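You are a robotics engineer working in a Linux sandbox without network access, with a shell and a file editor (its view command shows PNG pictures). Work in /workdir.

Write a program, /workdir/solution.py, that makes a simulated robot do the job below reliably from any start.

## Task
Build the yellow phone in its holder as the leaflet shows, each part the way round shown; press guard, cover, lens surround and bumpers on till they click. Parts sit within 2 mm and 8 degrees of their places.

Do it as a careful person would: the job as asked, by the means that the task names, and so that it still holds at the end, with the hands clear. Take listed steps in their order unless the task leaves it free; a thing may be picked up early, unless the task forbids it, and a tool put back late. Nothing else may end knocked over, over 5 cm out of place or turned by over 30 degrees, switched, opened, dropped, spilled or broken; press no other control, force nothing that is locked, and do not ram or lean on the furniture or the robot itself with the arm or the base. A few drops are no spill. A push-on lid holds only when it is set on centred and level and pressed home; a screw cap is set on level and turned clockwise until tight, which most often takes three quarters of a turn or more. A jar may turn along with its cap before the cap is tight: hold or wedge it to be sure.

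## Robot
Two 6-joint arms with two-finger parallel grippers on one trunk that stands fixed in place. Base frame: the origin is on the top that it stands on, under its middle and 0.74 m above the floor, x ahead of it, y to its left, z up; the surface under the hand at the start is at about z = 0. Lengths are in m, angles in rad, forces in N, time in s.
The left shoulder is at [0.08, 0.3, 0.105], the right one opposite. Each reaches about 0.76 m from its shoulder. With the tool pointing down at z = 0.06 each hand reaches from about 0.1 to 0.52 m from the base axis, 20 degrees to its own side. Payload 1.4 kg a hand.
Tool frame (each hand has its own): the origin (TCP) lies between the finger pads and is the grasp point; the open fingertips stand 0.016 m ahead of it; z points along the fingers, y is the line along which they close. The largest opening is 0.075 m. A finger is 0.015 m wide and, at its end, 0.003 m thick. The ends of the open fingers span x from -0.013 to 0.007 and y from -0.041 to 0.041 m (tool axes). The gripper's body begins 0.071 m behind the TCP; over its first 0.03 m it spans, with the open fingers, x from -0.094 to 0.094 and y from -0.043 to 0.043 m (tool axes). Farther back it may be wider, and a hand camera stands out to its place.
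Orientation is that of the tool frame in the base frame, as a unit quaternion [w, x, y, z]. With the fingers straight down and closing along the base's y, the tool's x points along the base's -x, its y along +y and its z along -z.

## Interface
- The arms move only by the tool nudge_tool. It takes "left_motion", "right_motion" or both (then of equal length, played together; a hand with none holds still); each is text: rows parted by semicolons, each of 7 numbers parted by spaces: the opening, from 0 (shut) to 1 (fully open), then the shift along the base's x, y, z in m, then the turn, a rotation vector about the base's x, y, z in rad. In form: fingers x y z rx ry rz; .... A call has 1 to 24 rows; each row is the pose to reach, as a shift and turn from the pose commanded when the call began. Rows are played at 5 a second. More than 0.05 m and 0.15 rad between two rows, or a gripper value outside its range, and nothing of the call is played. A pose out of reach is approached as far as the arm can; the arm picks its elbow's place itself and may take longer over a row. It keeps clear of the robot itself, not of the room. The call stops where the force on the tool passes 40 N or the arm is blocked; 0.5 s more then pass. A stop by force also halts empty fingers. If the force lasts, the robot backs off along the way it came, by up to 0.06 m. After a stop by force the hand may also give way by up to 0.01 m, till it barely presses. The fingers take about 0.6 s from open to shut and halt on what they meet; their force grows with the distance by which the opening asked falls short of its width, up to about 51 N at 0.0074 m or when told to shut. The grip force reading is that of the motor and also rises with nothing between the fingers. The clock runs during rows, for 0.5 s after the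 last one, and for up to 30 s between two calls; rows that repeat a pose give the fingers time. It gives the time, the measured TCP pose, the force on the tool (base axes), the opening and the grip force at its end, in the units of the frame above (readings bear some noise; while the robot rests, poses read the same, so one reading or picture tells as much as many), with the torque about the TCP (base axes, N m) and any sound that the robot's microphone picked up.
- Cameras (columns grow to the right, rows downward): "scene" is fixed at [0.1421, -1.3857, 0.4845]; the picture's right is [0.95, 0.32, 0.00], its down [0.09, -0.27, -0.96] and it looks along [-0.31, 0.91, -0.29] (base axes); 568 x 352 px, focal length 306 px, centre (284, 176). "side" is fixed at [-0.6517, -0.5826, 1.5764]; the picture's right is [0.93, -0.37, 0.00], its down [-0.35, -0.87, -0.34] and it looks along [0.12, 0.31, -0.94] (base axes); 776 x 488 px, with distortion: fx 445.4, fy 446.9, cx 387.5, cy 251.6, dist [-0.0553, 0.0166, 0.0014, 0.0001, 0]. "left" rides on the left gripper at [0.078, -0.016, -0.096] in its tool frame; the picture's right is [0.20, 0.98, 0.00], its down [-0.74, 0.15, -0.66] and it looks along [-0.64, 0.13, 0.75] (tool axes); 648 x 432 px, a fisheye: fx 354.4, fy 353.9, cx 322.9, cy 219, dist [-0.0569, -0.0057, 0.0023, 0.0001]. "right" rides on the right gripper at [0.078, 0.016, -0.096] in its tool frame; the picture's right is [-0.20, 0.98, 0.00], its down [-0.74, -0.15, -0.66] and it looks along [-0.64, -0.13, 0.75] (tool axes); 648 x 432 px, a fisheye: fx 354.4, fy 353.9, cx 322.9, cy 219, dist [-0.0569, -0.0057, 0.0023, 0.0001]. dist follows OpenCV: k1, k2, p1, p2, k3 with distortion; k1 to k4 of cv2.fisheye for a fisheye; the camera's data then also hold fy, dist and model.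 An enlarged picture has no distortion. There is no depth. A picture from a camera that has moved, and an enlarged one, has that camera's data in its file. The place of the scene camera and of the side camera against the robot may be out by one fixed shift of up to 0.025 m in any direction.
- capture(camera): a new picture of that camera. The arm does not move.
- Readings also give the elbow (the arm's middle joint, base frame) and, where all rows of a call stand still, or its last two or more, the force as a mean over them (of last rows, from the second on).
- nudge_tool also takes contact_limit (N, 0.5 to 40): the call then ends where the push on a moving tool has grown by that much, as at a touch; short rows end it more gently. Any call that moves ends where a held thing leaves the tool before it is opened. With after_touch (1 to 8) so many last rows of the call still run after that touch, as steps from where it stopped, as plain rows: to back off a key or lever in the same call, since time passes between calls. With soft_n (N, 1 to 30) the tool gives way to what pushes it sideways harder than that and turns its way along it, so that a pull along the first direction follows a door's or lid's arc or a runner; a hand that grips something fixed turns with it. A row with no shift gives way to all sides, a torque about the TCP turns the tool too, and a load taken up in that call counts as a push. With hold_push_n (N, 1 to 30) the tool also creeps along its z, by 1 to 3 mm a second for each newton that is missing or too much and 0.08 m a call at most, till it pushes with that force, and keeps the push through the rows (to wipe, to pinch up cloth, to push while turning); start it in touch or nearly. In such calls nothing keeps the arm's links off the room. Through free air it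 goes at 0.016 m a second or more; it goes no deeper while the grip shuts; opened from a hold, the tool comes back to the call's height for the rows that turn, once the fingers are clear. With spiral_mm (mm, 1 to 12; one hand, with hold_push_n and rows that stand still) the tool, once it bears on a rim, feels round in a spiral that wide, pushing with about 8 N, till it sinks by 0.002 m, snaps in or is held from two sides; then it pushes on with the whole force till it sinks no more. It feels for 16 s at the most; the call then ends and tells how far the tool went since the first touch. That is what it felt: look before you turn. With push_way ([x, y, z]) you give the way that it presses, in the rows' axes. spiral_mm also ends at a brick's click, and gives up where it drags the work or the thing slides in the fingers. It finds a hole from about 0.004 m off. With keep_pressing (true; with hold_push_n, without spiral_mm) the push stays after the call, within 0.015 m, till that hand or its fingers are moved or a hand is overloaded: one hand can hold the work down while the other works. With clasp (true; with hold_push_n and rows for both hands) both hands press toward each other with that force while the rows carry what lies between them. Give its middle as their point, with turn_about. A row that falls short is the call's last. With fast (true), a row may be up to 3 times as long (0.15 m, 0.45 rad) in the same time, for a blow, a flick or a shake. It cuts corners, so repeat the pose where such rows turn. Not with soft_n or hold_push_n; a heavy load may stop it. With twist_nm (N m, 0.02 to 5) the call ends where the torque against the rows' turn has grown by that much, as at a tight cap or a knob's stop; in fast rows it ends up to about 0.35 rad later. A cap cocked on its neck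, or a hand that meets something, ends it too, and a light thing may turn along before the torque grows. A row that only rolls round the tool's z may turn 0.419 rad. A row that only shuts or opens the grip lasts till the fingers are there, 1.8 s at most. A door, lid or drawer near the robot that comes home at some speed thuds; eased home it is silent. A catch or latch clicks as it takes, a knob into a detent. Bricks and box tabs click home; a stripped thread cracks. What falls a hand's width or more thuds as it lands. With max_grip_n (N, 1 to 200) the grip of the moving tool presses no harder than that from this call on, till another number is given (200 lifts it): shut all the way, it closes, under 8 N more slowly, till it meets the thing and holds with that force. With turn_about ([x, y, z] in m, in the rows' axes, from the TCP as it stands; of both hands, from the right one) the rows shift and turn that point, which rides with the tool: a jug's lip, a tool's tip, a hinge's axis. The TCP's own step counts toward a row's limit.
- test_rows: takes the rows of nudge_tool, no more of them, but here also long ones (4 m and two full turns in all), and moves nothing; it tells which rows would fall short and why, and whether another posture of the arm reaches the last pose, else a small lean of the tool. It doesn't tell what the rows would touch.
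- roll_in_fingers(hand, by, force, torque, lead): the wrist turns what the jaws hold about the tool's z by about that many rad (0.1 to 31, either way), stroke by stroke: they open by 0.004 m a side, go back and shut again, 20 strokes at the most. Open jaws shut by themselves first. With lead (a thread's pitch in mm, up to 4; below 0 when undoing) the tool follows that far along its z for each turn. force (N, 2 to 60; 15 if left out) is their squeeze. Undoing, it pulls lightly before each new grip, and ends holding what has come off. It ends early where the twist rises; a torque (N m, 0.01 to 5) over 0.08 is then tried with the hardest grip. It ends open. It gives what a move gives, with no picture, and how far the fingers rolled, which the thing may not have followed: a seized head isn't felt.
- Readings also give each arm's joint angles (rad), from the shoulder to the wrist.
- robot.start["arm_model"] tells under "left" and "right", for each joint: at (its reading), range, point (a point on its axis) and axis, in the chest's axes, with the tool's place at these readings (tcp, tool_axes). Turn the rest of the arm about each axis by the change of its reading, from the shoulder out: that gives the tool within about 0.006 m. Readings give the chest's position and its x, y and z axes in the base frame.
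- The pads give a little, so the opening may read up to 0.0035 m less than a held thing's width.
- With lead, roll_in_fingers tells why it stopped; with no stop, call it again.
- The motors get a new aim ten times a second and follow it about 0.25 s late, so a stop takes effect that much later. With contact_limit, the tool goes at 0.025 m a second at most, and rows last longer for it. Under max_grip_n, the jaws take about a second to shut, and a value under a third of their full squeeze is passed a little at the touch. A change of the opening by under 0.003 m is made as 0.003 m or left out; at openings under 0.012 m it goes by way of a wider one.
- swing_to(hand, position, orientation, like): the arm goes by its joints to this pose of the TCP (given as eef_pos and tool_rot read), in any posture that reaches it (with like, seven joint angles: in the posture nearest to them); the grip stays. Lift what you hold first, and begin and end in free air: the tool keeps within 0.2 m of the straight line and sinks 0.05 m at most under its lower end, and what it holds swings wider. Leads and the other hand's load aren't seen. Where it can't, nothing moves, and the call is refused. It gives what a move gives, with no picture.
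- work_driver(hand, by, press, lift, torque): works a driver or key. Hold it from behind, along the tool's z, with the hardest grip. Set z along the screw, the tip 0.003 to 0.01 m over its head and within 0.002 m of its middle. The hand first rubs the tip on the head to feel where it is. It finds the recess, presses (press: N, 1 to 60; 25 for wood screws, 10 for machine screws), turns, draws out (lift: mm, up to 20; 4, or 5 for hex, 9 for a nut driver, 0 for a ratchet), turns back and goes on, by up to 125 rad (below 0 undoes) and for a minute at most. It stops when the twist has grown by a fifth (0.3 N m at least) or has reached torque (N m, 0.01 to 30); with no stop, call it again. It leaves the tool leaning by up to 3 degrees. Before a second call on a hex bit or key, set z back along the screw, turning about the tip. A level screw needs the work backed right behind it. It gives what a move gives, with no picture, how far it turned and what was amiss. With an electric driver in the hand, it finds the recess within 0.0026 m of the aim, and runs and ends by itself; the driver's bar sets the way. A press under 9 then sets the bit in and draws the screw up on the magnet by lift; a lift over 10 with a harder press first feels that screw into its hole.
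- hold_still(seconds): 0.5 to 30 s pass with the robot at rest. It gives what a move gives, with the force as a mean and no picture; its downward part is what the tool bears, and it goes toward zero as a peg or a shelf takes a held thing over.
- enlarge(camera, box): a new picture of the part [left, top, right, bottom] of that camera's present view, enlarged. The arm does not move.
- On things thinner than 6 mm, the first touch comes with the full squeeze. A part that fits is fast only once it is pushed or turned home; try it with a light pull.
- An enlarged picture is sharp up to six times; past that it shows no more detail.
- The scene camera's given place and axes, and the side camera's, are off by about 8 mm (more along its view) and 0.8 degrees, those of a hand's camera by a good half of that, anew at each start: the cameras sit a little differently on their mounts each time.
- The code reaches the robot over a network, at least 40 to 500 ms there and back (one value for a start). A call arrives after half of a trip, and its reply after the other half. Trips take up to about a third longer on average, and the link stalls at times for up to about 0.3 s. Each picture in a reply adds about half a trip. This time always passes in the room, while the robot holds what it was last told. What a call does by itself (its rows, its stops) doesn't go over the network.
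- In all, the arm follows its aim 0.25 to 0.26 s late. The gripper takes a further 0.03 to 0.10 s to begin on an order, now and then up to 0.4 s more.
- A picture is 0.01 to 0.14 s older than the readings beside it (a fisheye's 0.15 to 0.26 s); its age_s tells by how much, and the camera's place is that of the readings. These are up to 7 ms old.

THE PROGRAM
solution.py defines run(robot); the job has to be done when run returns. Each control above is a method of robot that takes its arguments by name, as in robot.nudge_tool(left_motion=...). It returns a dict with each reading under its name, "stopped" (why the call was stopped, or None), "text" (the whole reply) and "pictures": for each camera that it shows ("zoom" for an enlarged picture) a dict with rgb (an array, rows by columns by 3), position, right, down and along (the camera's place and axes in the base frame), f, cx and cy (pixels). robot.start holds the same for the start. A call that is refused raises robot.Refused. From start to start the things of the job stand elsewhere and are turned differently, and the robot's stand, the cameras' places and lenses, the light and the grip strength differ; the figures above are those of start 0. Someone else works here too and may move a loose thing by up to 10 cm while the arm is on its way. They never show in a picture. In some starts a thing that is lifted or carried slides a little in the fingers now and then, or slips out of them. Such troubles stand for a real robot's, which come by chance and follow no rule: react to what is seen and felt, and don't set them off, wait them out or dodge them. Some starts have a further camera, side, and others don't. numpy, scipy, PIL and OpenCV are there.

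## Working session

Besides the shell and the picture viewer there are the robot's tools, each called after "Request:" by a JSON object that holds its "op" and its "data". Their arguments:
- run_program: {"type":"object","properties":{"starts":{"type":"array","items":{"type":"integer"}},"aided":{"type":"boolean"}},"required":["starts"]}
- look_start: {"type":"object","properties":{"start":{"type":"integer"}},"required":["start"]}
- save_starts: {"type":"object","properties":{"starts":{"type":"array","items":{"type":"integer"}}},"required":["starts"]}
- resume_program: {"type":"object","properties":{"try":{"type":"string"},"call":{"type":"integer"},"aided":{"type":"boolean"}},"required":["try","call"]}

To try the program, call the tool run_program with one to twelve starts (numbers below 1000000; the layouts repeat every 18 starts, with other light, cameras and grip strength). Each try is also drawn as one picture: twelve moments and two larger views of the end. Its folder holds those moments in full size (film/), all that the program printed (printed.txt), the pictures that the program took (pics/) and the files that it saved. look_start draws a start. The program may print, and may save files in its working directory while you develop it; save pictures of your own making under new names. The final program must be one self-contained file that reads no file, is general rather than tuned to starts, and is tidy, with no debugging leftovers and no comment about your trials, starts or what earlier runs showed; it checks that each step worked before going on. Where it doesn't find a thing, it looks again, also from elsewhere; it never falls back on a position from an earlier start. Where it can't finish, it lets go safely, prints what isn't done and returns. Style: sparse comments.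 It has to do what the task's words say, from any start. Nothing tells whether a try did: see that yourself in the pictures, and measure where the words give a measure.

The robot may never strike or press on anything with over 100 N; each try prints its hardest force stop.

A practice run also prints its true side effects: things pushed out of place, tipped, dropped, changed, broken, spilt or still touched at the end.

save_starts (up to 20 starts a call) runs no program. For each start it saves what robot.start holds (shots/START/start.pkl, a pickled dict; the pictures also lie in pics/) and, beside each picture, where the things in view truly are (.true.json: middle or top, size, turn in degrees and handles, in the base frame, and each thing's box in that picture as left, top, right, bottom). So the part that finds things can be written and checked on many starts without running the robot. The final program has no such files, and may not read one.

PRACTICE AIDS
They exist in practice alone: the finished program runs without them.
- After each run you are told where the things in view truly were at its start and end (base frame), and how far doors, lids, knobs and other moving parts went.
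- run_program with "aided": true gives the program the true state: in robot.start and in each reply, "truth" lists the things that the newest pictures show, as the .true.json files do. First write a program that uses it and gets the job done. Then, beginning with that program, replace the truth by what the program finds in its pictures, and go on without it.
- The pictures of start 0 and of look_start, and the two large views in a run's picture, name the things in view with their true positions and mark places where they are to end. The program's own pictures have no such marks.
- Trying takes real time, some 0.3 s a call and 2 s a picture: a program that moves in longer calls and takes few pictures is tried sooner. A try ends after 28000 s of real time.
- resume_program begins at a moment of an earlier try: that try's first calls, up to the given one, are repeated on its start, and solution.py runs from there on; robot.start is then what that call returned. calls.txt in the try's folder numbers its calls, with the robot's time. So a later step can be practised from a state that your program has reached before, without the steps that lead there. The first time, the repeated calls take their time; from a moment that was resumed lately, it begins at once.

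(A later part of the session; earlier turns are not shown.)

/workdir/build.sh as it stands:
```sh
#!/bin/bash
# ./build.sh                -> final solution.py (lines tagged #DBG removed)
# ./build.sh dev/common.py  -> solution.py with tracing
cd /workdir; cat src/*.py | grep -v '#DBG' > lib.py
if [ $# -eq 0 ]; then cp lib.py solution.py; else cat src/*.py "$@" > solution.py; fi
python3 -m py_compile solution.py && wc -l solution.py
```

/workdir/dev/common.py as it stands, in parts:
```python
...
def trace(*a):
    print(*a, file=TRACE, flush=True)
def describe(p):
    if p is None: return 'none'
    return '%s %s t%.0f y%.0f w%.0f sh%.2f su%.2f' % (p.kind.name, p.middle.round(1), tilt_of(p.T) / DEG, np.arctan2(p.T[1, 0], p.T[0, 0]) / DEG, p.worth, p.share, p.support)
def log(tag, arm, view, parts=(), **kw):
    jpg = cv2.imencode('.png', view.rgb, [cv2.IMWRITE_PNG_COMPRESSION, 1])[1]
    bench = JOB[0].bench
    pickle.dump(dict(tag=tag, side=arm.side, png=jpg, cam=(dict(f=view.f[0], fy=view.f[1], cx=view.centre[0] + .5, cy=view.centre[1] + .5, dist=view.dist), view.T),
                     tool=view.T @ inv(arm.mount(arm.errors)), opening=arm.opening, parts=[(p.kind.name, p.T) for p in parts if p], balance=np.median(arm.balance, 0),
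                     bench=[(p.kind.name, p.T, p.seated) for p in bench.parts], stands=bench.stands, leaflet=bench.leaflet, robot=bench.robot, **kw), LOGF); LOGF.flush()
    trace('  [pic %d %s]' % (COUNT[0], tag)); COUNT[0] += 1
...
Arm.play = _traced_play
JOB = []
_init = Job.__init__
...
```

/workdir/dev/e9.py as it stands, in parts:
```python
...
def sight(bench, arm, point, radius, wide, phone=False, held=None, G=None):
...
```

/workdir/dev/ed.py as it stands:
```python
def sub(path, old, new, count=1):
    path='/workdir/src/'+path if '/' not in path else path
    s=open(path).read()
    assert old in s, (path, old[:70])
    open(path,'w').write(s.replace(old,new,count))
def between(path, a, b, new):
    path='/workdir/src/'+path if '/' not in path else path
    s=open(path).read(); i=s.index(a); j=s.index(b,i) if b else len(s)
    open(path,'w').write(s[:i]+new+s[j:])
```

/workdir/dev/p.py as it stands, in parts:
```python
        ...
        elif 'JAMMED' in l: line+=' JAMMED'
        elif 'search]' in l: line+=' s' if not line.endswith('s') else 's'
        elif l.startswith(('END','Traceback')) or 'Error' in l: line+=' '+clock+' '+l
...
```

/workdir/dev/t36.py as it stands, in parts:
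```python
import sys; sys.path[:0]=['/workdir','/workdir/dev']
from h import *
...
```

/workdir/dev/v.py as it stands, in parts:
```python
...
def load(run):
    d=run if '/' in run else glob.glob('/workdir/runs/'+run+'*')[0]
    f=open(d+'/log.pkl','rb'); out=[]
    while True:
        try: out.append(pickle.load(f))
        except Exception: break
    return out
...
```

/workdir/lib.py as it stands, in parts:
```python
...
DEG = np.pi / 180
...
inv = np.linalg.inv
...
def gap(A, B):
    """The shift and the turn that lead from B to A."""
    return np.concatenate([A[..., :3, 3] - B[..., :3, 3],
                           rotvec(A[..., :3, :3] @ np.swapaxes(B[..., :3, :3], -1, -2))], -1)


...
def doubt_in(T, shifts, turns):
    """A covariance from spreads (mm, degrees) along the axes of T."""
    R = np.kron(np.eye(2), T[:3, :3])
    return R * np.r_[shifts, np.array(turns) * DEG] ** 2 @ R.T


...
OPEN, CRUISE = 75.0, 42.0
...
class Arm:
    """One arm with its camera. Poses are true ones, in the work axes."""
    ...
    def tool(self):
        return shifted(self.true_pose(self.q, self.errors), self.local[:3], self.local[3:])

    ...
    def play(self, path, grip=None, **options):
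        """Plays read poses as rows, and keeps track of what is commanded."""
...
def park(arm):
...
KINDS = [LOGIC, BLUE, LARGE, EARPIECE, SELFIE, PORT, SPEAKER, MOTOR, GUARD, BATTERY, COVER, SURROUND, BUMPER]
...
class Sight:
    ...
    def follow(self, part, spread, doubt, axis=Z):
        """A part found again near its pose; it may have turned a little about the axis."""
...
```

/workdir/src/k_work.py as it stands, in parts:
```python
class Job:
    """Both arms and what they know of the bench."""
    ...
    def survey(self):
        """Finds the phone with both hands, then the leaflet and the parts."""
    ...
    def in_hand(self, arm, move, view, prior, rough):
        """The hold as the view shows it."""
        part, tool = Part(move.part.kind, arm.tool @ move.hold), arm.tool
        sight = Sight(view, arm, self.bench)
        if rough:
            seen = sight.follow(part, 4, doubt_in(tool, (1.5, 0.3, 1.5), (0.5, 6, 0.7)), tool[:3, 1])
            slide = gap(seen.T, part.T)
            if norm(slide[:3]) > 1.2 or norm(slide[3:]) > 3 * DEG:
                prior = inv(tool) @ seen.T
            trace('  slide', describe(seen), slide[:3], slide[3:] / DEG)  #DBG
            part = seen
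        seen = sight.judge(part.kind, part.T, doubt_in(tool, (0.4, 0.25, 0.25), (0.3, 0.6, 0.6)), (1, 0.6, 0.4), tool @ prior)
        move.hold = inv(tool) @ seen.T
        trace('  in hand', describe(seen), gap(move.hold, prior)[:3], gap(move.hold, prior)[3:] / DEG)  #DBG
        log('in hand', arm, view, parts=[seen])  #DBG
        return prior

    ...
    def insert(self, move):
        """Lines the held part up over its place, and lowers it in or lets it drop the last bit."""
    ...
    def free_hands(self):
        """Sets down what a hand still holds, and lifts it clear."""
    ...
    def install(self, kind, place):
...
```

```bash
cd /workdir && python3 - <<'E'
import sys; sys.path.insert(0,'/workdir/dev')
from ed import *
W='k_work.py'
sub(W,'''        move.hold = inv(tool) @ seen.T
        trace('  in hand\'''','''        if seen.support < 0.65:
            slid = sight.follow(seen, 3, doubt_in(tool, (1.5, 0.4, 1), (3, 6, 2)), tool[:3, 1])
            if slid.support > max(seen.support + 0.15, 0.55):
                trace('  slide', describe(slid), gap(slid.T, seen.T)[:3], gap(slid.T, seen.T)[3:] / DEG)  #DBG
                seen, prior = slid, inv(tool) @ slid.T
        move.hold = inv(tool) @ seen.T
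        trace('  in hand\'''')
sub('/workdir/dev/common.py',"robot=bench.robot, **kw)","robot=bench.robot, truth=TRUTH[0], **kw)")
sub('/workdir/dev/common.py',"JOB = []","JOB = []; TRUTH = [None]")
sub('/workdir/dev/p.py',"elif 'search]' in l:","elif l.startswith('DROP'): line+=' DROP'\n        elif l.startswith('LOST'): line+=' !!LOST'\n        elif l.startswith('  inspect'): line+=' i'\n        elif l.startswith('  leads'):")
E
cat > dev/e37.py <<'E'


import zlib
class Spy:
    def __init__(s, r): s._r, s.start, s.Refused = r, r.start, r.Refused
    def __getattr__(s, n):
        def call(**k):
            r = getattr(s._r, n)(**k)
            if r.get('truth'): TRUTH[0] = r['truth']
            return r
        return call
PLAN = dict(at=None, n=0, load=None, due=0)
_rows = Arm.rows
def _drop_rows(self, path, grip):
    rows = _rows(self, path, grip)
    if self.load and PLAN['due']:
        if PLAN['load'] is not self.load:
            PLAN.update(load=self.load, n=0, at=int(RNG.choice([1, 2, 3, 3, 3, 3, 4, 5])))
        PLAN['n'] += 1
        if PLAN['n'] == PLAN['at']:
            PLAN['due'] -= 1
            key = self.side + '_motion'; r = rows[key].split(';'); k = int(RNG.integers(len(r)))
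            wide = '%.4f ' % min((self.load.width + 5) / OPEN, 1)
            tail = [r[min(k + j, len(r) - 1)].split(' ', 1)[1] for j in range(3)]
            rows[key] = ';'.join(r[:min(k, 17)] + [wide + t for t in tail] + ['0 ' + tail[-1]] * 4) if k <= 17 else rows[key]
            PLAN['fired'] = True
            trace('DROP', self.load.part.kind.name, PLAN['n'], k, len(r))
    return rows
Arm.rows = _drop_rows
_play2 = Arm.play
def _drop_play(self, path, grip=None, **options):
    PLAN['fired'] = False
    try:
        whole = _play2(self, path, grip, **options)
        if PLAN['fired']:
            self.aim = self.read
            return self.play([self.aim] * 3, 0) and False
        return whole
    finally:
        if PLAN['fired']: self.aim = self.read
Arm.play = _drop_play
def _run(robot):
    global RNG
    RNG = np.random.default_rng(zlib.crc32(repr(robot.start['left_joint angles']).encode() + robot.start['pictures']['left']['rgb'].tobytes()))
    job = Job(Spy(robot)); job.survey()
    for kind in KINDS:
        for i, place in enumerate(kind.places):
            PLAN['due'] = int(i < 2)
            try:
                job.install(kind, place)
            except Lost as e:
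                trace('LOST', e); print('LOST', e); return
    job.free_hands(); [park(a) for a in job.arms]
E
./build.sh dev/common.py dev/e37.py; sed -n '/def install/,/^def mistak/p' src/k_work.py
```

```text
2326 solution.py
    def install(self, kind, place):
        near, coaxed = place[:3, 3], False
        for arm in self.arms:
            arm.clicked, arm.barred = False, []
        for _ in range(24):
            try:
                self.free_hands()
                loose = [part for part in self.bench.parts if part.kind is kind and not part.seated]
                part = min(loose, key=lambda part: norm(part.middle - place[:3, 3]), default=None)
                near = part.middle if part else near
                part = part and self.inspect(part) or self.search(kind, near)
                planner = Planner(self.arms, self.bench, part, place)
                move = planner.plan(part)
                if lies_at(part, place) and not (move and coaxed):
                    coaxed = True
                    return self.seat(part)
                if not move:
                    for arm in self.arms:
                        arm.barred.clear()
                    self.shove(part, planner)
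                    continue
                trace('=====', kind.name, move.arm.side, 'final' if move.final else 'relay', 'cost %.1f' % move.cost, 'hold', move.hold[:3, 3], 'tilts', 180 - tilt_of(part.T @ inv(move.hold)) / DEG, 180 - tilt_of(move.goal @ inv(move.hold)) / DEG, move.width, move.opening, move.goal[:3, 3])  #DBG
                self.pick(move)
                self.arms[0].clicked = self.arms[1].clicked = coaxed = False
                if not move.final:
                    self.stage(move)
                    continue
                self.insert(move)
                coaxed = True
                return self.seat(part)
            except Slipped as trouble:
                print(f'{kind.name}: it slipped out of the fingers')
                trace('!!! slipped')  #DBG
                fallen = trouble.args[0]
                fallen.T = shifted(fallen.T, self.bench.relief().lift(fallen.T, kind.hull) * Z)
                self.bench.parts.append(fallen)
            except (Trouble, self.refusal) as trouble:
                print(f'{kind.name}: {trouble}')
                trace('!!!', trouble)  #DBG
        raise Lost(f'the {kind.name} is not in its place')


def mistakable(kind, other):
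```

Request:
{"op": "run_program", "data": {"starts": [144,145,146,148,150,151,153,154,160,161], "aided": true}}

```text
start 144: the program ran to its end; ended at 2927 s after 1389 calls; force stops 0; side effects: none; picture: runs/037_start144/film.png
truly, at the start (base frame, m): blue camera module middle [0.427, 0.002, 0.013], turned 84.0 degrees; selfie camera module middle [0.53, 0.277, 0.003], turned -36.0 degrees; red earpiece middle [0.319, 0.161, 0.012], turned 174.0 degrees; vibration motor middle [0.291, 0.067, 0.012], turned -114.0 degrees; black loudspeaker middle [0.534, -0.156, 0.013], turned -79.0 degrees; green port board middle [0.365, -0.18, 0.018], turned -90.0 degrees; green logic board middle [0.45, 0.125, 0.018], turned -90.0 degrees; orange-banded battery middle [0.432, -0.13, 0.013], turned 103.0 degrees; white board guard middle [0.45, 0.195, 0.018], turned -90.0 degrees; ribbed back cover middle [0.48, -0.01, 0.019], turned -90.0 degrees; silver lens surround middle [0.465, -0.225, 0.018], turned -90.0 degrees; orange corner bumper middle [0.245, -0.223, 0.012], turned 120.0 degrees; orange corner bumper middle [0.238, -0.299, 0.003], turned -180.0 degrees; yellow polishing cloth middle [0.458, -0.439, 0.016], its own corners [[0.453, -0.442, 0.001], [0.412, -0.531, 0.002], [0.473, -0.547, 0.009], [0.538, -0.322, 0.003]], 36% lying open; purple screen cloth middle [0.467, 0.458, 0.014], its own corners [[0.36, 0.502, 0.009], [0.376, 0.479, 0.001], [0.546, 0.434, 0.001], [0.541, 0.54, 0.001]], 36% lying open; grey work board middle [0.42, -0.275, -0.156], turned -90.0 degrees
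truly, at the end (base frame, m): blue camera module middle [0.361, 0.046, 0.017], turned -90.0 degrees; red earpiece middle [0.347, 0.047, 0.016], turned 90.0 degrees; vibration motor middle [0.352, -0.064, 0.016], turned -90.0 degrees; black loudspeaker middle [0.39, -0.064, 0.017], turned -90.0 degrees; green port board middle [0.371, -0.064, 0.015], turned -90.0 degrees; green logic board middle [0.37, 0.024, 0.015], turned -90.0 degrees; orange-banded battery middle [0.371, -0.021, 0.017], turned -90.0 degrees; white board guard middle [0.37, 0.024, 0.019], turned -88.0 degrees; ribbed back cover middle [0.37, -0.01, 0.024], turned -90.0 degrees; orange corner bumper middle [0.394, -0.07, 0.028], turned 62.0 degrees; orange corner bumper middle [0.347, 0.05, 0.028], turned -41.0 degrees; orange corner bumper middle [0.346, -0.07, 0.028], turned 173.0 degrees; yellow polishing cloth middle [0.458, -0.439, 0.016], its own corners [[0.453, -0.442, 0.001], [0.412, -0.531, 0.002], [0.473, -0.547, 0.009], [0.538, -0.322, 0.003]], 36% lying open; purple screen cloth middle [0.467, 0.458, 0.014], its own corners [[0.36, 0.502, 0.009], [0.376, 0.479, 0.001], [0.546, 0.434, 0.001], [0.541, 0.54, 0.001]], 36% lying open; blue pressure bar middle [0.355, -0.418, -0.151], turned -90.0 degrees; blue pressure bar middle [0.355, -0.473, -0.151], turned -90.0 degrees
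logic board: it slipped out of the fingers
blue camera: it slipped out of the fingers
large camera: it slipped out of the fingers
earpiece: it slipped out of the fingers
selfie camera: it slipped out of the fingers
port board: it slipped out of the fingers
loudspeaker: the fingers did not get hold of the loudspeaker
loudspeaker: it slipped out of the fingers
vibration motor: it slipped out of the fingers
guard: it slipped out of the fingers
battery: it slipped out of the fingers
battery: it slipped out of the fingers
cover: it slipped out of the fingers
lens surround: it slipped out of the fingers
bumper: it slipped out of the fingers
bumper: it slipped out of the fingers

start 145: the program ran to its end; ended at 3998 s after 1713 calls; force stops 0; side effects: none; picture: runs/037_start145/film.png
truly, at the start (base frame, m): large camera module middle [0.4, 0.332, 0.004], turned -129.0 degrees; blue camera module middle [0.272, 0.146, 0.013], turned -177.0 degrees; selfie camera module middle [0.282, 0.287, 0.012], turned -56.0 degrees; black loudspeaker middle [0.28, -0.092, 0.013], turned 127.0 degrees; green port board middle [0.265, -0.13, 0.018], turned -90.0 degrees; green logic board middle [0.35, 0.175, 0.018], turned -90.0 degrees; orange-banded battery middle [0.405, -0.108, 0.013], turned 104.0 degrees; white board guard middle [0.35, 0.245, 0.018], turned -90.0 degrees; ribbed back cover middle [0.38, 0.04, 0.019], turned -90.0 degrees; silver lens surround middle [0.365, -0.175, 0.018], turned -90.0 degrees; yellow polishing cloth middle [0.358, -0.389, 0.016], its own corners [[0.353, -0.392, 0.001], [0.312, -0.481, 0.002], [0.373, -0.497, 0.009], [0.438, -0.272, 0.003]], 36% lying open; purple screen cloth middle [0.367, 0.508, 0.014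], its own corners [[0.26, 0.552, 0.009], [0.276, 0.529, 0.001], [0.446, 0.484, 0.001], [0.441, 0.59, 0.001]], 36% lying open; blue work board middle [0.28, 0.04, 0.009], turned -90.0 degrees; yellow phone frame middle [0.27, 0.04, 0.016], turned -90.0 degrees; phone building leaflet middle [0.555, 0.034, 0.133], turned -90.0 degrees
truly, at the end (base frame, m): blue camera module middle [0.262, 0.098, 0.017], turned 0.0 degrees; red earpiece middle [0.241, 0.177, 0.012], turned 105.0 degrees; black loudspeaker middle [0.29, -0.013, 0.017], turned -90.0 degrees; green port board middle [0.27, -0.013, 0.015], turned -90.0 degrees; green logic board middle [0.271, 0.075, 0.015], turned -90.0 degrees; orange-banded battery middle [0.271, 0.03, 0.017], turned -90.0 degrees; white board guard middle [0.27, 0.075, 0.019], turned -90.0 degrees; ribbed back cover middle [0.27, 0.04, 0.024], turned -90.0 degrees; orange corner bumper middle [0.294, 0.1, 0.028], turned 125.0 degrees; orange corner bumper middle [0.246, -0.02, 0.028], turned -15.0 degrees; orange corner bumper middle [0.293, -0.02, 0.028], turned 103.0 degrees; orange corner bumper middle [0.247, 0.1, 0.028], turned -122.0 degrees; yellow polishing cloth middle [0.358, -0.389, 0.016], its own corners [[0.353, -0.392, 0.001], [0.312, -0.481, 0.002], [0.373, -0.497, 0.009], [0.438, -0.272, 0.003]], 36% lying open; purple screen cloth middle [0.367, 0.508, 0.014], its own corners [[0.26, 0.552, 0.009], [0.276, 0.529, 0.001], [0.446, 0.484, 0.001], [0.441, 0.59, 0.001]], 36% lying open; yellow phone frame middle [0.27, 0.04, 0.016], turned -90.0 degrees; blue work board middle [0.28, 0.04, 0.009], turned -90.0 degrees
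logic board: it slipped out of the fingers
blue camera: it slipped out of the fingers
large camera: it slipped out of the fingers
earpiece: it slipped out of the fingers
selfie camera: it slipped out of the fingers
port board: it slipped out of the fingers
port board: the fingers did not get hold of the port board
loudspeaker: it slipped out of the fingers
vibration motor: it slipped out of the fingers
guard: it slipped out of the fingers
battery: it slipped out of the fingers
battery: it slipped out of the fingers
battery: it slipped out of the fingers
cover: it slipped out of the fingers
lens surround: it slipped out of the fingers
bumper: it slipped out of the fingers
bumper: it slipped out of the fingers

start 146: the program ran to its end; ended at 928 s after 447 calls; force stops 0; side effects: none; picture: runs/037_start146/film.png
truly, at the start (base frame, m): large camera module middle [0.538, 0.107, 0.013], turned -72.0 degrees; blue camera module middle [0.442, 0.282, 0.004], turned -109.0 degrees; selfie camera module middle [0.417, 0.133, 0.012], turned -47.0 degrees; black loudspeaker middle [0.365, -0.125, 0.013], turned -90.0 degrees; green port board middle [0.365, -0.18, 0.018], turned -90.0 degrees; green logic board middle [0.45, 0.125, 0.018], turned -90.0 degrees; orange-banded battery middle [0.445, -0.144, 0.013], turned 111.0 degrees; white board guard middle [0.45, 0.195, 0.018], turned -90.0 degrees; ribbed back cover middle [0.48, -0.01, 0.019], turned -90.0 degrees; silver lens surround middle [0.465, -0.225, 0.018], turned -90.0 degrees; orange corner bumper middle [0.329, 0.14, 0.012], turned 42.0 degrees; orange corner bumper middle [0.252, -0.298, 0.003], turned 143.0 degrees; orange corner bumper middle [0.288, -0.143, 0.012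], turned 71.0 degrees; yellow polishing cloth middle [0.458, -0.439, 0.016], its own corners [[0.453, -0.442, 0.001], [0.412, -0.531, 0.002], [0.473, -0.547, 0.009], [0.538, -0.322, 0.003]], 36% lying open; purple screen cloth middle [0.467, 0.458, 0.014], its own corners [[0.36, 0.502, 0.009], [0.376, 0.479, 0.001], [0.546, 0.434, 0.001], [0.541, 0.54, 0.001]], 36% lying open; grey work board middle [0.42, -0.275, -0.156], turned -90.0 degrees
truly, at the end (base frame, m): large camera module middle [0.377, 0.048, 0.017], turned 180.0 degrees; blue camera module middle [0.361, 0.047, 0.017], turned -90.0 degrees; selfie camera module middle [0.417, 0.133, 0.012], turned -47.0 degrees; red earpiece middle [0.347, 0.047, 0.016], turned 90.0 degrees; vibration motor middle [0.228, 0.035, 0.012], turned -162.0 degrees; black loudspeaker middle [0.365, -0.125, 0.013], turned -90.0 degrees; green port board middle [0.365, -0.18, 0.018], turned -90.0 degrees; green logic board middle [0.371, 0.025, 0.015], turned -90.0 degrees; orange-banded battery middle [0.445, -0.144, 0.013], turned 111.0 degrees; white board guard middle [0.45, 0.195, 0.018], turned -90.0 degrees; ribbed back cover middle [0.48, -0.01, 0.019], turned -90.0 degrees; silver lens surround middle [0.465, -0.225, 0.018], turned -90.0 degrees; orange corner bumper middle [0.329, 0.14, 0.012], turned 42.0 degrees; orange corner bumper middle [0.252, -0.298, 0.003], turned 143.0 degrees; orange corner bumper middle [0.288, -0.143, 0.012], turned 72.0 degrees; yellow polishing cloth middle [0.458, -0.439, 0.016], its own corners [[0.453, -0.442, 0.001], [0.412, -0.531, 0.002], [0.473, -0.547, 0.009], [0.538, -0.322, 0.003]], 36% lying open
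logic board: it slipped out of the fingers
blue camera: it slipped out of the fingers
large camera: it slipped out of the fingers
earpiece: it slipped out of the fingers
earpiece: no way to take the earpiece
earpiece: no way to take the earpiece
earpiece: no way to take the earpiece
earpiece: no way to take the earpiece
earpiece: no way to take the earpiece
earpiece: no way to take the earpiece
earpiece: no way to take the earpiece
earpiece: no way to take the earpiece
earpiece: no way to take the earpiece
earpiece: no way to take the earpiece
earpiece: no way to take the earpiece
earpiece: no way to take the earpiece
earpiece: no way to take the earpiece
earpiece: no way to take the earpiece
earpiece: no way to take the earpiece
earpiece: no way to take the earpiece
earpiece: no way to take the earpiece
earpiece: no way to take the earpiece
earpiece: no way to take the earpiece
earpiece: no way to take the earpiece
earpiece: no way to take the earpiece
earpiece: no way to take the earpiece
earpiece: no way to take the earpiece
LOST the earpiece is not in its place

start 148: the program ran to its end; ended at 1126 s after 567 calls; force stops 0; side effects: none; picture: runs/037_start148/film.png
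truly, at the start (base frame, m): large camera module middle [0.449, 0.305, 0.004], turned -44.0 degrees; blue camera module middle [0.404, 0.347, 0.004], turned -132.0 degrees; selfie camera module middle [0.503, 0.114, 0.003], turned -163.0 degrees; red earpiece middle [0.275, 0.21, 0.012], turned -16.0 degrees; black loudspeaker middle [0.302, -0.083, 0.013], turned 175.0 degrees; green port board middle [0.315, -0.13, 0.018], turned -90.0 degrees; green logic board middle [0.4, 0.175, 0.018], turned -90.0 degrees; orange-banded battery middle [0.469, -0.08, 0.013], turned 163.0 degrees; white board guard middle [0.4, 0.245, 0.018], turned -90.0 degrees; ribbed back cover middle [0.43, 0.04, 0.019], turned -90.0 degrees; silver lens surround middle [0.415, -0.175, 0.018], turned -90.0 degrees; yellow polishing cloth middle [0.408, -0.389, 0.016], its own corners [[0.403, -0.392, 0.001], [0.362, -0.481, 0.002], [0.423, -0.497, 0.009], [0.488, -0.272, 0.003]], 36% lying open; purple screen cloth middle [0.417, 0.508, 0.014], its own corners [[0.31, 0.552, 0.009], [0.326, 0.529, 0.001], [0.496, 0.484, 0.001], [0.491, 0.59, 0.001]], 36% lying open; yellow phone frame middle [0.32, 0.04, 0.016], turned -90.0 degrees; blue work board middle [0.33, 0.04, 0.009], turned -90.0 degrees; grey work board middle [0.37, -0.225, -0.156], turned -90.0 degrees
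truly, at the end (base frame, m): large camera module middle [0.327, 0.098, 0.017], turned 180.0 degrees; blue camera module middle [0.311, 0.097, 0.017], turned -178.0 degrees; selfie camera module middle [0.34, 0.097, 0.018], turned -137.0 degrees; red earpiece middle [0.297, 0.098, 0.016], turned -89.0 degrees; vibration motor middle [0.19, 0.143, 0.012], turned -159.0 degrees; black loudspeaker middle [0.302, -0.083, 0.013], turned 175.0 degrees; green port board middle [0.315, -0.13, 0.018], turned -90.0 degrees; green logic board middle [0.319, 0.075, 0.015], turned -90.0 degrees; orange-banded battery middle [0.469, -0.08, 0.013], turned 164.0 degrees; white board guard middle [0.4, 0.245, 0.018], turned -90.0 degrees; ribbed back cover middle [0.43, 0.04, 0.019], turned -90.0 degrees; silver lens surround middle [0.415, -0.175, 0.018], turned -90.0 degrees; orange corner bumper middle [0.096, 0.02, 0.003], turned 23.0 degrees; orange corner bumper middle [0.146, -0.204, 0.003], turned -91.0 degrees; orange corner bumper middle [0.155, -0.232, 0.003], turned 123.0 degrees; orange corner bumper middle [0.228, -0.094, 0.012], turned -47.0 degrees
logic board: it slipped out of the fingers
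blue camera: it slipped out of the fingers
large camera: it slipped out of the fingers
earpiece: it slipped out of the fingers
selfie camera: it slipped out of the fingers
selfie camera: no way to take the selfie camera
selfie camera: no way to take the selfie camera
selfie camera: no way to take the selfie camera
selfie camera: no way to take the selfie camera
selfie camera: no way to take the selfie camera
selfie camera: no way to take the selfie camera
selfie camera: no way to take the selfie camera
selfie camera: no way to take the selfie camera
selfie camera: no way to take the selfie camera
selfie camera: no way to take the selfie camera
selfie camera: no way to take the selfie camera
selfie camera: no way to take the selfie camera
selfie camera: no way to take the selfie camera
selfie camera: no way to take the selfie camera
selfie camera: no way to take the selfie camera
selfie camera: no way to take the selfie camera
selfie camera: no way to take the selfie camera
selfie camera: no way to take the selfie camera
selfie camera: no way to take the selfie camera
selfie camera: no way to take the selfie camera
selfie camera: no way to take the selfie camera
selfie camera: no way to take the selfie camera
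selfie camera: no way to take the selfie camera
LOST the selfie camera is not in its place

start 150: the program ran to its end; ended at 3847 s after 1839 calls; force stops 0; side effects: none; picture: runs/037_start150/film.png
truly, at the start (base frame, m): large camera module middle [0.569, 0.222, 0.004], turned 28.0 degrees; blue camera module middle [0.42, 0.248, 0.006], turned -152.0 degrees; selfie camera module middle [0.404, 0.085, 0.012], turned -110.0 degrees; black loudspeaker middle [0.527, -0.118, 0.013], turned 109.0 degrees; green port board middle [0.365, -0.18, 0.018], turned -90.0 degrees; green logic board middle [0.45, 0.125, 0.018], turned -90.0 degrees; orange-banded battery middle [0.436, -0.157, 0.013], turned 29.0 degrees; white board guard middle [0.45, 0.195, 0.018], turned -90.0 degrees; ribbed back cover middle [0.48, -0.01, 0.019], turned -90.0 degrees; silver lens surround middle [0.465, -0.225, 0.018], turned -90.0 degrees; orange corner bumper middle [0.25, -0.25, 0.012], turned 106.0 degrees; yellow polishing cloth middle [0.458, -0.439, 0.016], its own corners [[0.453, -0.442, 0.001], [0.412, -0.531, 0.002], [0.473, -0.547, 0.009], [0.538, -0.322, 0.003]], 36% lying open; purple screen cloth middle [0.467, 0.458, 0.014], its own corners [[0.36, 0.502, 0.009], [0.376, 0.479, 0.001], [0.546, 0.434, 0.001], [0.541, 0.54, 0.001]], 36% lying open; grey work board middle [0.42, -0.275, -0.156], turned -90.0 degrees; yellow phone frame middle [0.37, -0.01, 0.016], turned -90.0 degrees; blue work board middle [0.38, -0.01, 0.009], turned -90.0 degrees
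truly, at the end (base frame, m): selfie camera module middle [0.393, 0.047, 0.016], turned -89.0 degrees; red earpiece middle [0.348, 0.047, 0.016], turned 90.0 degrees; black loudspeaker middle [0.39, -0.063, 0.017], turned 91.0 degrees; green port board middle [0.371, -0.064, 0.015], turned -89.0 degrees; green logic board middle [0.371, 0.025, 0.015], turned -90.0 degrees; orange-banded battery middle [0.371, -0.02, 0.017], turned -90.0 degrees; white board guard middle [0.37, 0.024, 0.019], turned -89.0 degrees; ribbed back cover middle [0.37, -0.01, 0.024], turned -90.0 degrees; silver lens surround middle [0.37, 0.047, 0.027], turned 90.0 degrees; orange corner bumper middle [0.393, 0.05, 0.028], turned -92.0 degrees; orange corner bumper middle [0.394, -0.07, 0.028], turned -74.0 degrees; orange corner bumper middle [0.347, -0.07, 0.028], turned -123.0 degrees; yellow polishing cloth middle [0.458, -0.439, 0.016], its own corners [[0.453, -0.442, 0.001], [0.412, -0.531, 0.002], [0.473, -0.547, 0.009], [0.538, -0.322, 0.003]], 36% lying open; purple screen cloth middle [0.467, 0.458, 0.014], its own corners [[0.36, 0.502, 0.009], [0.376, 0.479, 0.001], [0.546, 0.434, 0.001], [0.541, 0.54, 0.001]], 36% lying open; blue pressure bar middle [0.485, -0.528, -0.151], turned -90.0 degrees; grey work board middle [0.42, -0.275, -0.156], turned -90.0 degrees
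logic board: it slipped out of the fingers
logic board: no way to take the logic board
logic board: no way to take the logic board
logic board: no way to take the logic board
logic board: no way to take the logic board
logic board: no way to take the logic board
blue camera: it slipped out of the fingers
large camera: it slipped out of the fingers
large camera: it slipped out of the fingers
earpiece: it slipped out of the fingers
selfie camera: it slipped out of the fingers
port board: it slipped out of the fingers
port board: the port board is not as it was
loudspeaker: it slipped out of the fingers
vibration motor: it slipped out of the fingers
guard: it slipped out of the fingers
battery: it slipped out of the fingers
cover: it slipped out of the fingers
bumper: it slipped out of the fingers
bumper: the fingers did not get hold of the bumper
bumper: it slipped out of the fingers

start 151: the program ran to its end; ended at 2067 s after 1100 calls; force stops 0; side effects: none; picture: runs/037_start151/film.png
truly, at the start (base frame, m): large camera module middle [0.457, 0.186, 0.013], turned 172.0 degrees; selfie camera module middle [0.434, 0.091, 0.012], turned -7.0 degrees; vibration motor middle [0.291, 0.072, 0.012], turned -98.0 degrees; black loudspeaker middle [0.411, -0.102, 0.013], turned 129.0 degrees; green port board middle [0.365, -0.08, 0.018], turned -90.0 degrees; green logic board middle [0.45, 0.225, 0.018], turned -90.0 degrees; orange-banded battery middle [0.465, -0.05, 0.013], turned -90.0 degrees; white board guard middle [0.45, 0.295, 0.018], turned -90.0 degrees; ribbed back cover middle [0.48, 0.09, 0.019], turned -90.0 degrees; silver lens surround middle [0.465, -0.125, 0.018], turned -90.0 degrees; orange corner bumper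 middle [0.327, -0.071, 0.012], turned 14.0 degrees; orange corner bumper middle [0.311, -0.113, 0.012], turned -95.0 degrees; orange corner bumper middle [0.312, -0.24, 0.003], turned -75.0 degrees; yellow polishing cloth middle [0.458, -0.339, 0.016], its own corners [[0.453, -0.342, 0.001], [0.412, -0.431, 0.002], [0.473, -0.447, 0.009], [0.538, -0.222, 0.003]], 36% lying open; yellow phone frame middle [0.37, 0.09, 0.016], turned -90.0 degrees; blue work board middle [0.38, 0.09, 0.009], turned -90.0 degrees
truly, at the end (base frame, m): large camera module middle [0.377, 0.147, 0.017], turned 0.0 degrees; blue camera module middle [0.361, 0.146, 0.017], turned 0.0 degrees; selfie camera module middle [0.393, 0.147, 0.016], turned 90.0 degrees; red earpiece middle [0.348, 0.147, 0.016], turned 90.0 degrees; vibration motor middle [0.365, 0.054, 0.016], turned 3.0 degrees; black loudspeaker middle [0.389, 0.035, 0.017], turned -91.0 degrees; green port board middle [0.37, 0.036, 0.015], turned -90.0 degrees; green logic board middle [0.37, 0.124, 0.015], turned -90.0 degrees; orange-banded battery middle [0.465, -0.05, 0.013], turned -90.0 degrees; white board guard middle [0.45, 0.295, 0.018], turned -90.0 degrees; ribbed back cover middle [0.48, 0.09, 0.019], turned -90.0 degrees; silver lens surround middle [0.465, -0.125, 0.018], turned -90.0 degrees; orange corner bumper middle [0.327, -0.071, 0.012], turned 14.0 degrees; orange corner bumper middle [0.206, -0.078, 0.003], turned 27.0 degrees; orange corner bumper middle [0.311, -0.113, 0.012], turned -95.0 degrees; orange corner bumper middle [0.312, -0.24, 0.003], turned -75.0 degrees
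logic board: it slipped out of the fingers
blue camera: it slipped out of the fingers
large camera: it slipped out of the fingers
earpiece: it slipped out of the fingers
earpiece: it slipped out of the fingers
selfie camera: it slipped out of the fingers
port board: it slipped out of the fingers
loudspeaker: it slipped out of the fingers
vibration motor: it slipped out of the fingers
LOST the vibration motor was not found

start 153: the program ran to its end; ended at 3248 s after 1462 calls; force stops 0; side effects: none; picture: runs/037_start153/film.png
truly, at the start (base frame, m): large camera module middle [0.391, 0.186, 0.013], turned -47.0 degrees; blue camera module middle [0.38, 0.234, 0.004], turned -143.0 degrees; red earpiece middle [0.282, 0.119, 0.012], turned -119.0 degrees; black loudspeaker middle [0.356, -0.163, 0.013], turned 37.0 degrees; green port board middle [0.365, -0.23, 0.018], turned -90.0 degrees; green logic board middle [0.45, 0.075, 0.018], turned -90.0 degrees; orange-banded battery middle [0.489, -0.201, 0.013], turned -131.0 degrees; white board guard middle [0.45, 0.145, 0.018], turned -90.0 degrees; ribbed back cover middle [0.48, -0.06, 0.019], turned -90.0 degrees; silver lens surround middle [0.465, -0.275, 0.018], turned -90.0 degrees; orange corner bumper middle [0.27, -0.349, 0.003], turned 11.0 degrees; orange corner bumper middle [0.263, -0.304, 0.012], turned -22.0 degrees; purple screen cloth middle [0.467, 0.408, 0.014], its own corners [[0.36, 0.452, 0.009], [0.376, 0.429, 0.001], [0.546, 0.384, 0.001], [0.541, 0.49, 0.001]], 36% lying open; yellow polishing cloth middle [0.458, -0.489, 0.016], its own corners [[0.453, -0.492, 0.001], [0.412, -0.581, 0.002], [0.473, -0.597, 0.009], [0.538, -0.372, 0.003]],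 36% lying open; yellow phone frame middle [0.37, -0.06, 0.016], turned -90.0 degrees; blue work board middle [0.38, -0.06, 0.009], turned -90.0 degrees
truly, at the end (base frame, m): large camera module middle [0.377, -0.003, 0.017], turned -89.0 degrees; blue camera module middle [0.361, -0.003, 0.017], turned 91.0 degrees; selfie camera module middle [0.391, -0.003, 0.016], turned -180.0 degrees; red earpiece middle [0.347, -0.004, 0.016], turned -89.0 degrees; vibration motor middle [0.352, -0.113, 0.016], turned -90.0 degrees; black loudspeaker middle [0.389, -0.113, 0.017], turned 91.0 degrees; green port board middle [0.37, -0.113, 0.015], turned -90.0 degrees; green logic board middle [0.369, -0.026, 0.015], turned -89.0 degrees; orange-banded battery middle [0.37, -0.071, 0.017], turned -89.0 degrees; white board guard middle [0.37, -0.026, 0.019], turned -90.0 degrees; ribbed back cover middle [0.427, -0.055, 0.02], turned -90.0 degrees; silver lens surround middle [0.465, -0.275, 0.018], turned -90.0 degrees; orange corner bumper middle [0.27, -0.349, 0.003], turned 11.0 degrees; orange corner bumper middle [0.263, -0.304, 0.012], turned -22.0 degrees; yellow polishing cloth middle [0.458, -0.489, 0.016], its own corners [[0.453, -0.492, 0.001], [0.412, -0.581, 0.002], [0.473, -0.597, 0.009], [0.538, -0.372, 0.003]], 36% lying open; purple screen cloth middle [0.467, 0.408, 0.014], its own corners [[0.36, 0.452, 0.009], [0.376, 0.429, 0.001], [0.546, 0.384, 0.001], [0.541, 0.49, 0.001]], 36% lying open
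logic board: it slipped out of the fingers
blue camera: it slipped out of the fingers
large camera: it slipped out of the fingers
earpiece: it slipped out of the fingers
selfie camera: it slipped out of the fingers
selfie camera: the selfie camera is not as it was
selfie camera: the selfie camera is not as it was
selfie camera: the selfie camera is not as it was
selfie camera: the selfie camera is not as it was
selfie camera: the selfie camera is not as it was
selfie camera: the selfie camera is not as it was
selfie camera: the selfie camera is not as it was
selfie camera: the selfie camera is not as it was
selfie camera: the selfie camera is not as it was
selfie camera: the selfie camera is not as it was
selfie camera: the selfie camera is not as it was
selfie camera: the selfie camera is not as it was
port board: it slipped out of the fingers
loudspeaker: it slipped out of the fingers
vibration motor: it slipped out of the fingers
guard: it slipped out of the fingers
battery: it slipped out of the fingers
cover: it slipped out of the fingers
cover: no way to take the cover
cover: no way to take the cover
cover: no way to take the cover
cover: no way to take the cover
cover: no way to take the cover
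cover: no way to take the cover
cover: no way to take the cover
cover: no way to take the cover
cover: no way to take the cover
cover: no way to take the cover
cover: no way to take the cover
cover: no way to take the cover
cover: no way to take the cover
cover: no way to take the cover
cover: no way to take the cover
cover: no way to take the cover
cover: no way to take the cover
cover: no way to take the cover
cover: no way to take the cover
cover: no way to take the cover
cover: no way to take the cover
cover: no way to take the cover
cover: no way to take the cover
LOST the cover is not in its place

start 154: the program ran to its end; ended at 2862 s after 1359 calls; force stops 0; side effects: none; picture: runs/037_start154/film.png
truly, at the start (base frame, m): large camera module middle [0.279, 0.188, 0.013], turned -92.0 degrees; blue camera module middle [0.433, -0.064, 0.013], turned 161.0 degrees; selfie camera module middle [0.392, 0.094, 0.012], turned 5.0 degrees; black loudspeaker middle [0.434, -0.261, 0.013], turned -75.0 degrees; green port board middle [0.265, -0.23, 0.018], turned -90.0 degrees; green logic board middle [0.35, 0.075, 0.018], turned -90.0 degrees; orange-banded battery middle [0.425, -0.182, 0.013], turned -101.0 degrees; white board guard middle [0.35, 0.145, 0.018], turned -90.0 degrees; ribbed back cover middle [0.38, -0.06, 0.019], turned -90.0 degrees; silver lens surround middle [0.365, -0.275, 0.018], turned -90.0 degrees; purple screen cloth middle [0.367, 0.408, 0.014], its own corners [[0.26, 0.452, 0.009], [0.276, 0.429, 0.001], [0.446, 0.384, 0.001], [0.441, 0.49, 0.001]], 36% lying open; yellow polishing cloth middle [0.358, -0.489, 0.016], its own corners [[0.353, -0.492, 0.001], [0.312, -0.581, 0.002], [0.373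, -0.597, 0.009], [0.438, -0.372, 0.003]], 36% lying open; blue work board middle [0.28, -0.06, 0.009], turned -90.0 degrees; yellow phone frame middle [0.27, -0.06, 0.016], turned -90.0 degrees; grey work board middle [0.32, -0.325, -0.156], turned -90.0 degrees; phone building leaflet middle [0.575, -0.06, 0.133], turned -90.0 degrees
truly, at the end (base frame, m): large camera module middle [0.277, -0.004, 0.017], turned -90.0 degrees; blue camera module middle [0.261, -0.004, 0.017], turned -180.0 degrees; red earpiece middle [0.248, -0.004, 0.016], turned -90.0 degrees; vibration motor middle [0.251, -0.114, 0.016], turned 90.0 degrees; black loudspeaker middle [0.288, -0.114, 0.017], turned 90.0 degrees; green port board middle [0.27, -0.114, 0.015], turned -90.0 degrees; green logic board middle [0.27, -0.026, 0.015], turned -90.0 degrees; orange-banded battery middle [0.27, -0.071, 0.017], turned -90.0 degrees; white board guard middle [0.27, -0.026, 0.019], turned -89.0 degrees; ribbed back cover middle [0.31, -0.056, 0.023], turned -90.0 degrees; silver lens surround middle [0.365, -0.275, 0.018], turned -90.0 degrees; orange corner bumper middle [0.136, 0.061, 0.012], turned 110.0 degrees; orange corner bumper middle [0.144, -0.273, 0.012], turned 84.0 degrees; orange corner bumper middle [0.135, -0.188, 0.012], turned 60.0 degrees; orange corner bumper middle [0.154, -0.24, 0.012], turned 144.0 degrees; purple screen cloth middle [0.367, 0.408, 0.014], its own corners [[0.26, 0.452, 0.009], [0.276, 0.429, 0.001], [0.446, 0.384, 0.001], [0.441, 0.49, 0.001]], 36% lying open
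logic board: it slipped out of the fingers
logic board: no way to take the logic board
logic board: no way to take the logic board
blue camera: it slipped out of the fingers
large camera: it slipped out of the fingers
earpiece: it slipped out of the fingers
selfie camera: it slipped out of the fingers
port board: it slipped out of the fingers
loudspeaker: it slipped out of the fingers
vibration motor: it slipped out of the fingers
guard: it slipped out of the fingers
battery: it slipped out of the fingers
cover: it slipped out of the fingers
cover: no way to take the cover
cover: no way to take the cover
cover: no way to take the cover
cover: no way to take the cover
cover: no way to take the cover
cover: no way to take the cover
cover: no way to take the cover
cover: no way to take the cover
cover: no way to take the cover
cover: no way to take the cover
cover: no way to take the cover
cover: no way to take the cover
cover: no way to take the cover
cover: no way to take the cover
cover: no way to take the cover
cover: no way to take the cover
cover: no way to take the cover
cover: no way to take the cover
cover: no way to take the cover
cover: no way to take the cover
cover: no way to take the cover
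cover: no way to take the cover
cover: no way to take the cover
LOST the cover is not in its place

start 160: the program ran to its end; ended at 3224 s after 1406 calls; force stops 0; side effects: none; picture: runs/037_start160/film.png
truly, at the start (base frame, m): large camera module middle [0.544, -0.142, 0.01], turned -59.0 degrees; blue camera module middle [0.562, -0.109, 0.004], turned 168.0 degrees; selfie camera module middle [0.514, 0.109, 0.012], turned 18.0 degrees; vibration motor middle [0.296, -0.212, 0.012], turned -147.0 degrees; black loudspeaker middle [0.414, -0.301, 0.013], turned 48.0 degrees; green port board middle [0.365, -0.28, 0.018], turned -90.0 degrees; green logic board middle [0.45, 0.025, 0.018], turned -90.0 degrees; orange-banded battery middle [0.496, -0.272, 0.013], turned 180.0 degrees; white board guard middle [0.45, 0.095, 0.018], turned -90.0 degrees; ribbed back cover middle [0.48, -0.11, 0.019], turned -90.0 degrees; silver lens surround middle [0.465, -0.325, 0.018], turned -90.0 degrees; orange corner bumper middle [0.235, -0.261, 0.012], turned -32.0 degrees; orange corner bumper middle [0.261, -0.234, 0.012], turned -132.0 degrees; purple screen cloth middle [0.467, 0.358, 0.014], its own corners [[0.36, 0.402, 0.009], [0.376, 0.379, 0.001], [0.546, 0.334, 0.001], [0.541, 0.44, 0.001]], 36% lying open; yellow phone frame middle [0.37, -0.11, 0.016], turned -90.0 degrees; blue work board middle [0.38, -0.11, 0.009], turned -90.0 degrees
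truly, at the end (base frame, m): large camera module middle [0.377, -0.053, 0.017], turned 0.0 degrees; blue camera module middle [0.362, -0.054, 0.017], turned 0.0 degrees; selfie camera module middle [0.392, -0.053, 0.016], turned 1.0 degrees; vibration motor middle [0.351, -0.164, 0.016], turned -92.0 degrees; black loudspeaker middle [0.389, -0.165, 0.017], turned 90.0 degrees; green port board middle [0.37, -0.164, 0.015], turned -90.0 degrees; green logic board middle [0.37, -0.076, 0.015], turned -90.0 degrees; orange-banded battery middle [0.496, -0.272, 0.013], turned 180.0 degrees; white board guard middle [0.354, -0.069, 0.024], turned -89.0 degrees; ribbed back cover middle [0.48, -0.11, 0.019], turned -90.0 degrees; silver lens surround middle [0.465, -0.325, 0.018], turned -90.0 degrees; orange corner bumper middle [0.235, -0.261, 0.012], turned -32.0 degrees; orange corner bumper middle [0.261, -0.234, 0.012], turned -132.0 degrees; yellow polishing cloth middle [0.458, -0.539, 0.016], its own corners [[0.453, -0.542, 0.001], [0.412, -0.631, 0.002], [0.473, -0.647, 0.009], [0.538, -0.422, 0.003]], 36% lying open; blue work board middle [0.38, -0.11, 0.009], turned -90.0 degrees; yellow phone frame middle [0.37, -0.11, 0.016], turned -90.0 degrees
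logic board: it slipped out of the fingers
blue camera: it slipped out of the fingers
large camera: it slipped out of the fingers
large camera: it slipped out of the fingers
earpiece: it slipped out of the fingers
selfie camera: it slipped out of the fingers
port board: it slipped out of the fingers
loudspeaker: it slipped out of the fingers
vibration motor: it slipped out of the fingers
guard: it slipped out of the fingers
guard: it slipped out of the fingers
LOST the guard was not found

start 161: the program ran to its end; ended at 4048 s after 1730 calls; force stops 0; side effects: none; picture: runs/037_start161/film.png
truly, at the start (base frame, m): blue camera module middle [0.454, 0.369, 0.004], turned -12.0 degrees; selfie camera module middle [0.514, 0.32, 0.012], turned -2.0 degrees; black loudspeaker middle [0.414, -0.091, 0.013], turned 29.0 degrees; green port board middle [0.365, -0.08, 0.018], turned -90.0 degrees; green logic board middle [0.45, 0.225, 0.018], turned -90.0 degrees; orange-banded battery middle [0.504, -0.061, 0.013], turned -95.0 degrees; white board guard middle [0.45, 0.295, 0.018], turned -90.0 degrees; ribbed back cover middle [0.48, 0.09, 0.019], turned -90.0 degrees; silver lens surround middle [0.465, -0.125, 0.018], turned -90.0 degrees; orange corner bumper middle [0.255, -0.175, 0.003], turned -14.0 degrees; yellow polishing cloth middle [0.458, -0.339, 0.016], its own corners [[0.453, -0.342, 0.001], [0.412, -0.431, 0.002], [0.473, -0.447, 0.009], [0.538, -0.222, 0.003]], 36% lying open; yellow phone frame middle [0.37, 0.09, 0.016], turned -90.0 degrees; blue work board middle [0.38, 0.09, 0.009], turned -90.0 degrees; blue pressure bar middle [0.355, -0.318, -0.151], turned -90.0 degrees; blue pressure bar middle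 [0.355, -0.373, -0.151], turned -90.0 degrees; blue pressure bar middle [0.485, -0.318, -0.151], turned -90.0 degrees
truly, at the end (base frame, m): large camera module middle [0.378, 0.148, 0.017], turned 90.0 degrees; red earpiece middle [0.348, 0.148, 0.016], turned 90.0 degrees; vibration motor middle [0.352, 0.036, 0.016], turned 90.0 degrees; black loudspeaker middle [0.39, 0.037, 0.017], turned 90.0 degrees; green port board middle [0.371, 0.036, 0.015], turned -90.0 degrees; green logic board middle [0.371, 0.125, 0.015], turned -90.0 degrees; orange-banded battery middle [0.371, 0.08, 0.017], turned -90.0 degrees; white board guard middle [0.37, 0.125, 0.019], turned -90.0 degrees; ribbed back cover middle [0.37, 0.09, 0.024], turned -90.0 degrees; silver lens surround middle [0.37, 0.147, 0.027], turned -90.0 degrees; orange corner bumper middle [0.394, 0.15, 0.028], turned -134.0 degrees; orange corner bumper middle [0.394, 0.03, 0.028], turned 180.0 degrees; orange corner bumper middle [0.347, 0.03, 0.028], turned 97.0 degrees; yellow polishing cloth middle [0.458, -0.339, 0.016], its own corners [[0.453, -0.342, 0.001], [0.412, -0.431, 0.002], [0.473, -0.447, 0.009], [0.538, -0.222, 0.003]], 36% lying open; purple screen cloth middle [0.467, 0.558, 0.014], its own corners [[0.36, 0.602, 0.009], [0.376, 0.579, 0.001], [0.546, 0.534, 0.001], [0.541, 0.64, 0.001]], 36% lying open; blue pressure bar middle [0.355, -0.428, -0.151], turned -90.0 degrees
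logic board: it slipped out of the fingers
blue camera: it slipped out of the fingers
large camera: it slipped out of the fingers
earpiece: it slipped out of the fingers
selfie camera: it slipped out of the fingers
port board: it slipped out of the fingers
loudspeaker: it slipped out of the fingers
vibration motor: it slipped out of the fingers
guard: it slipped out of the fingers
battery: it slipped out of the fingers
cover: it slipped out of the fingers
lens surround: it slipped out of the fingers
lens surround: the lens surround did not go home
lens surround: the lens surround is not as it was
bumper: it slipped out of the fingers
bumper: it slipped out of the fingers
```

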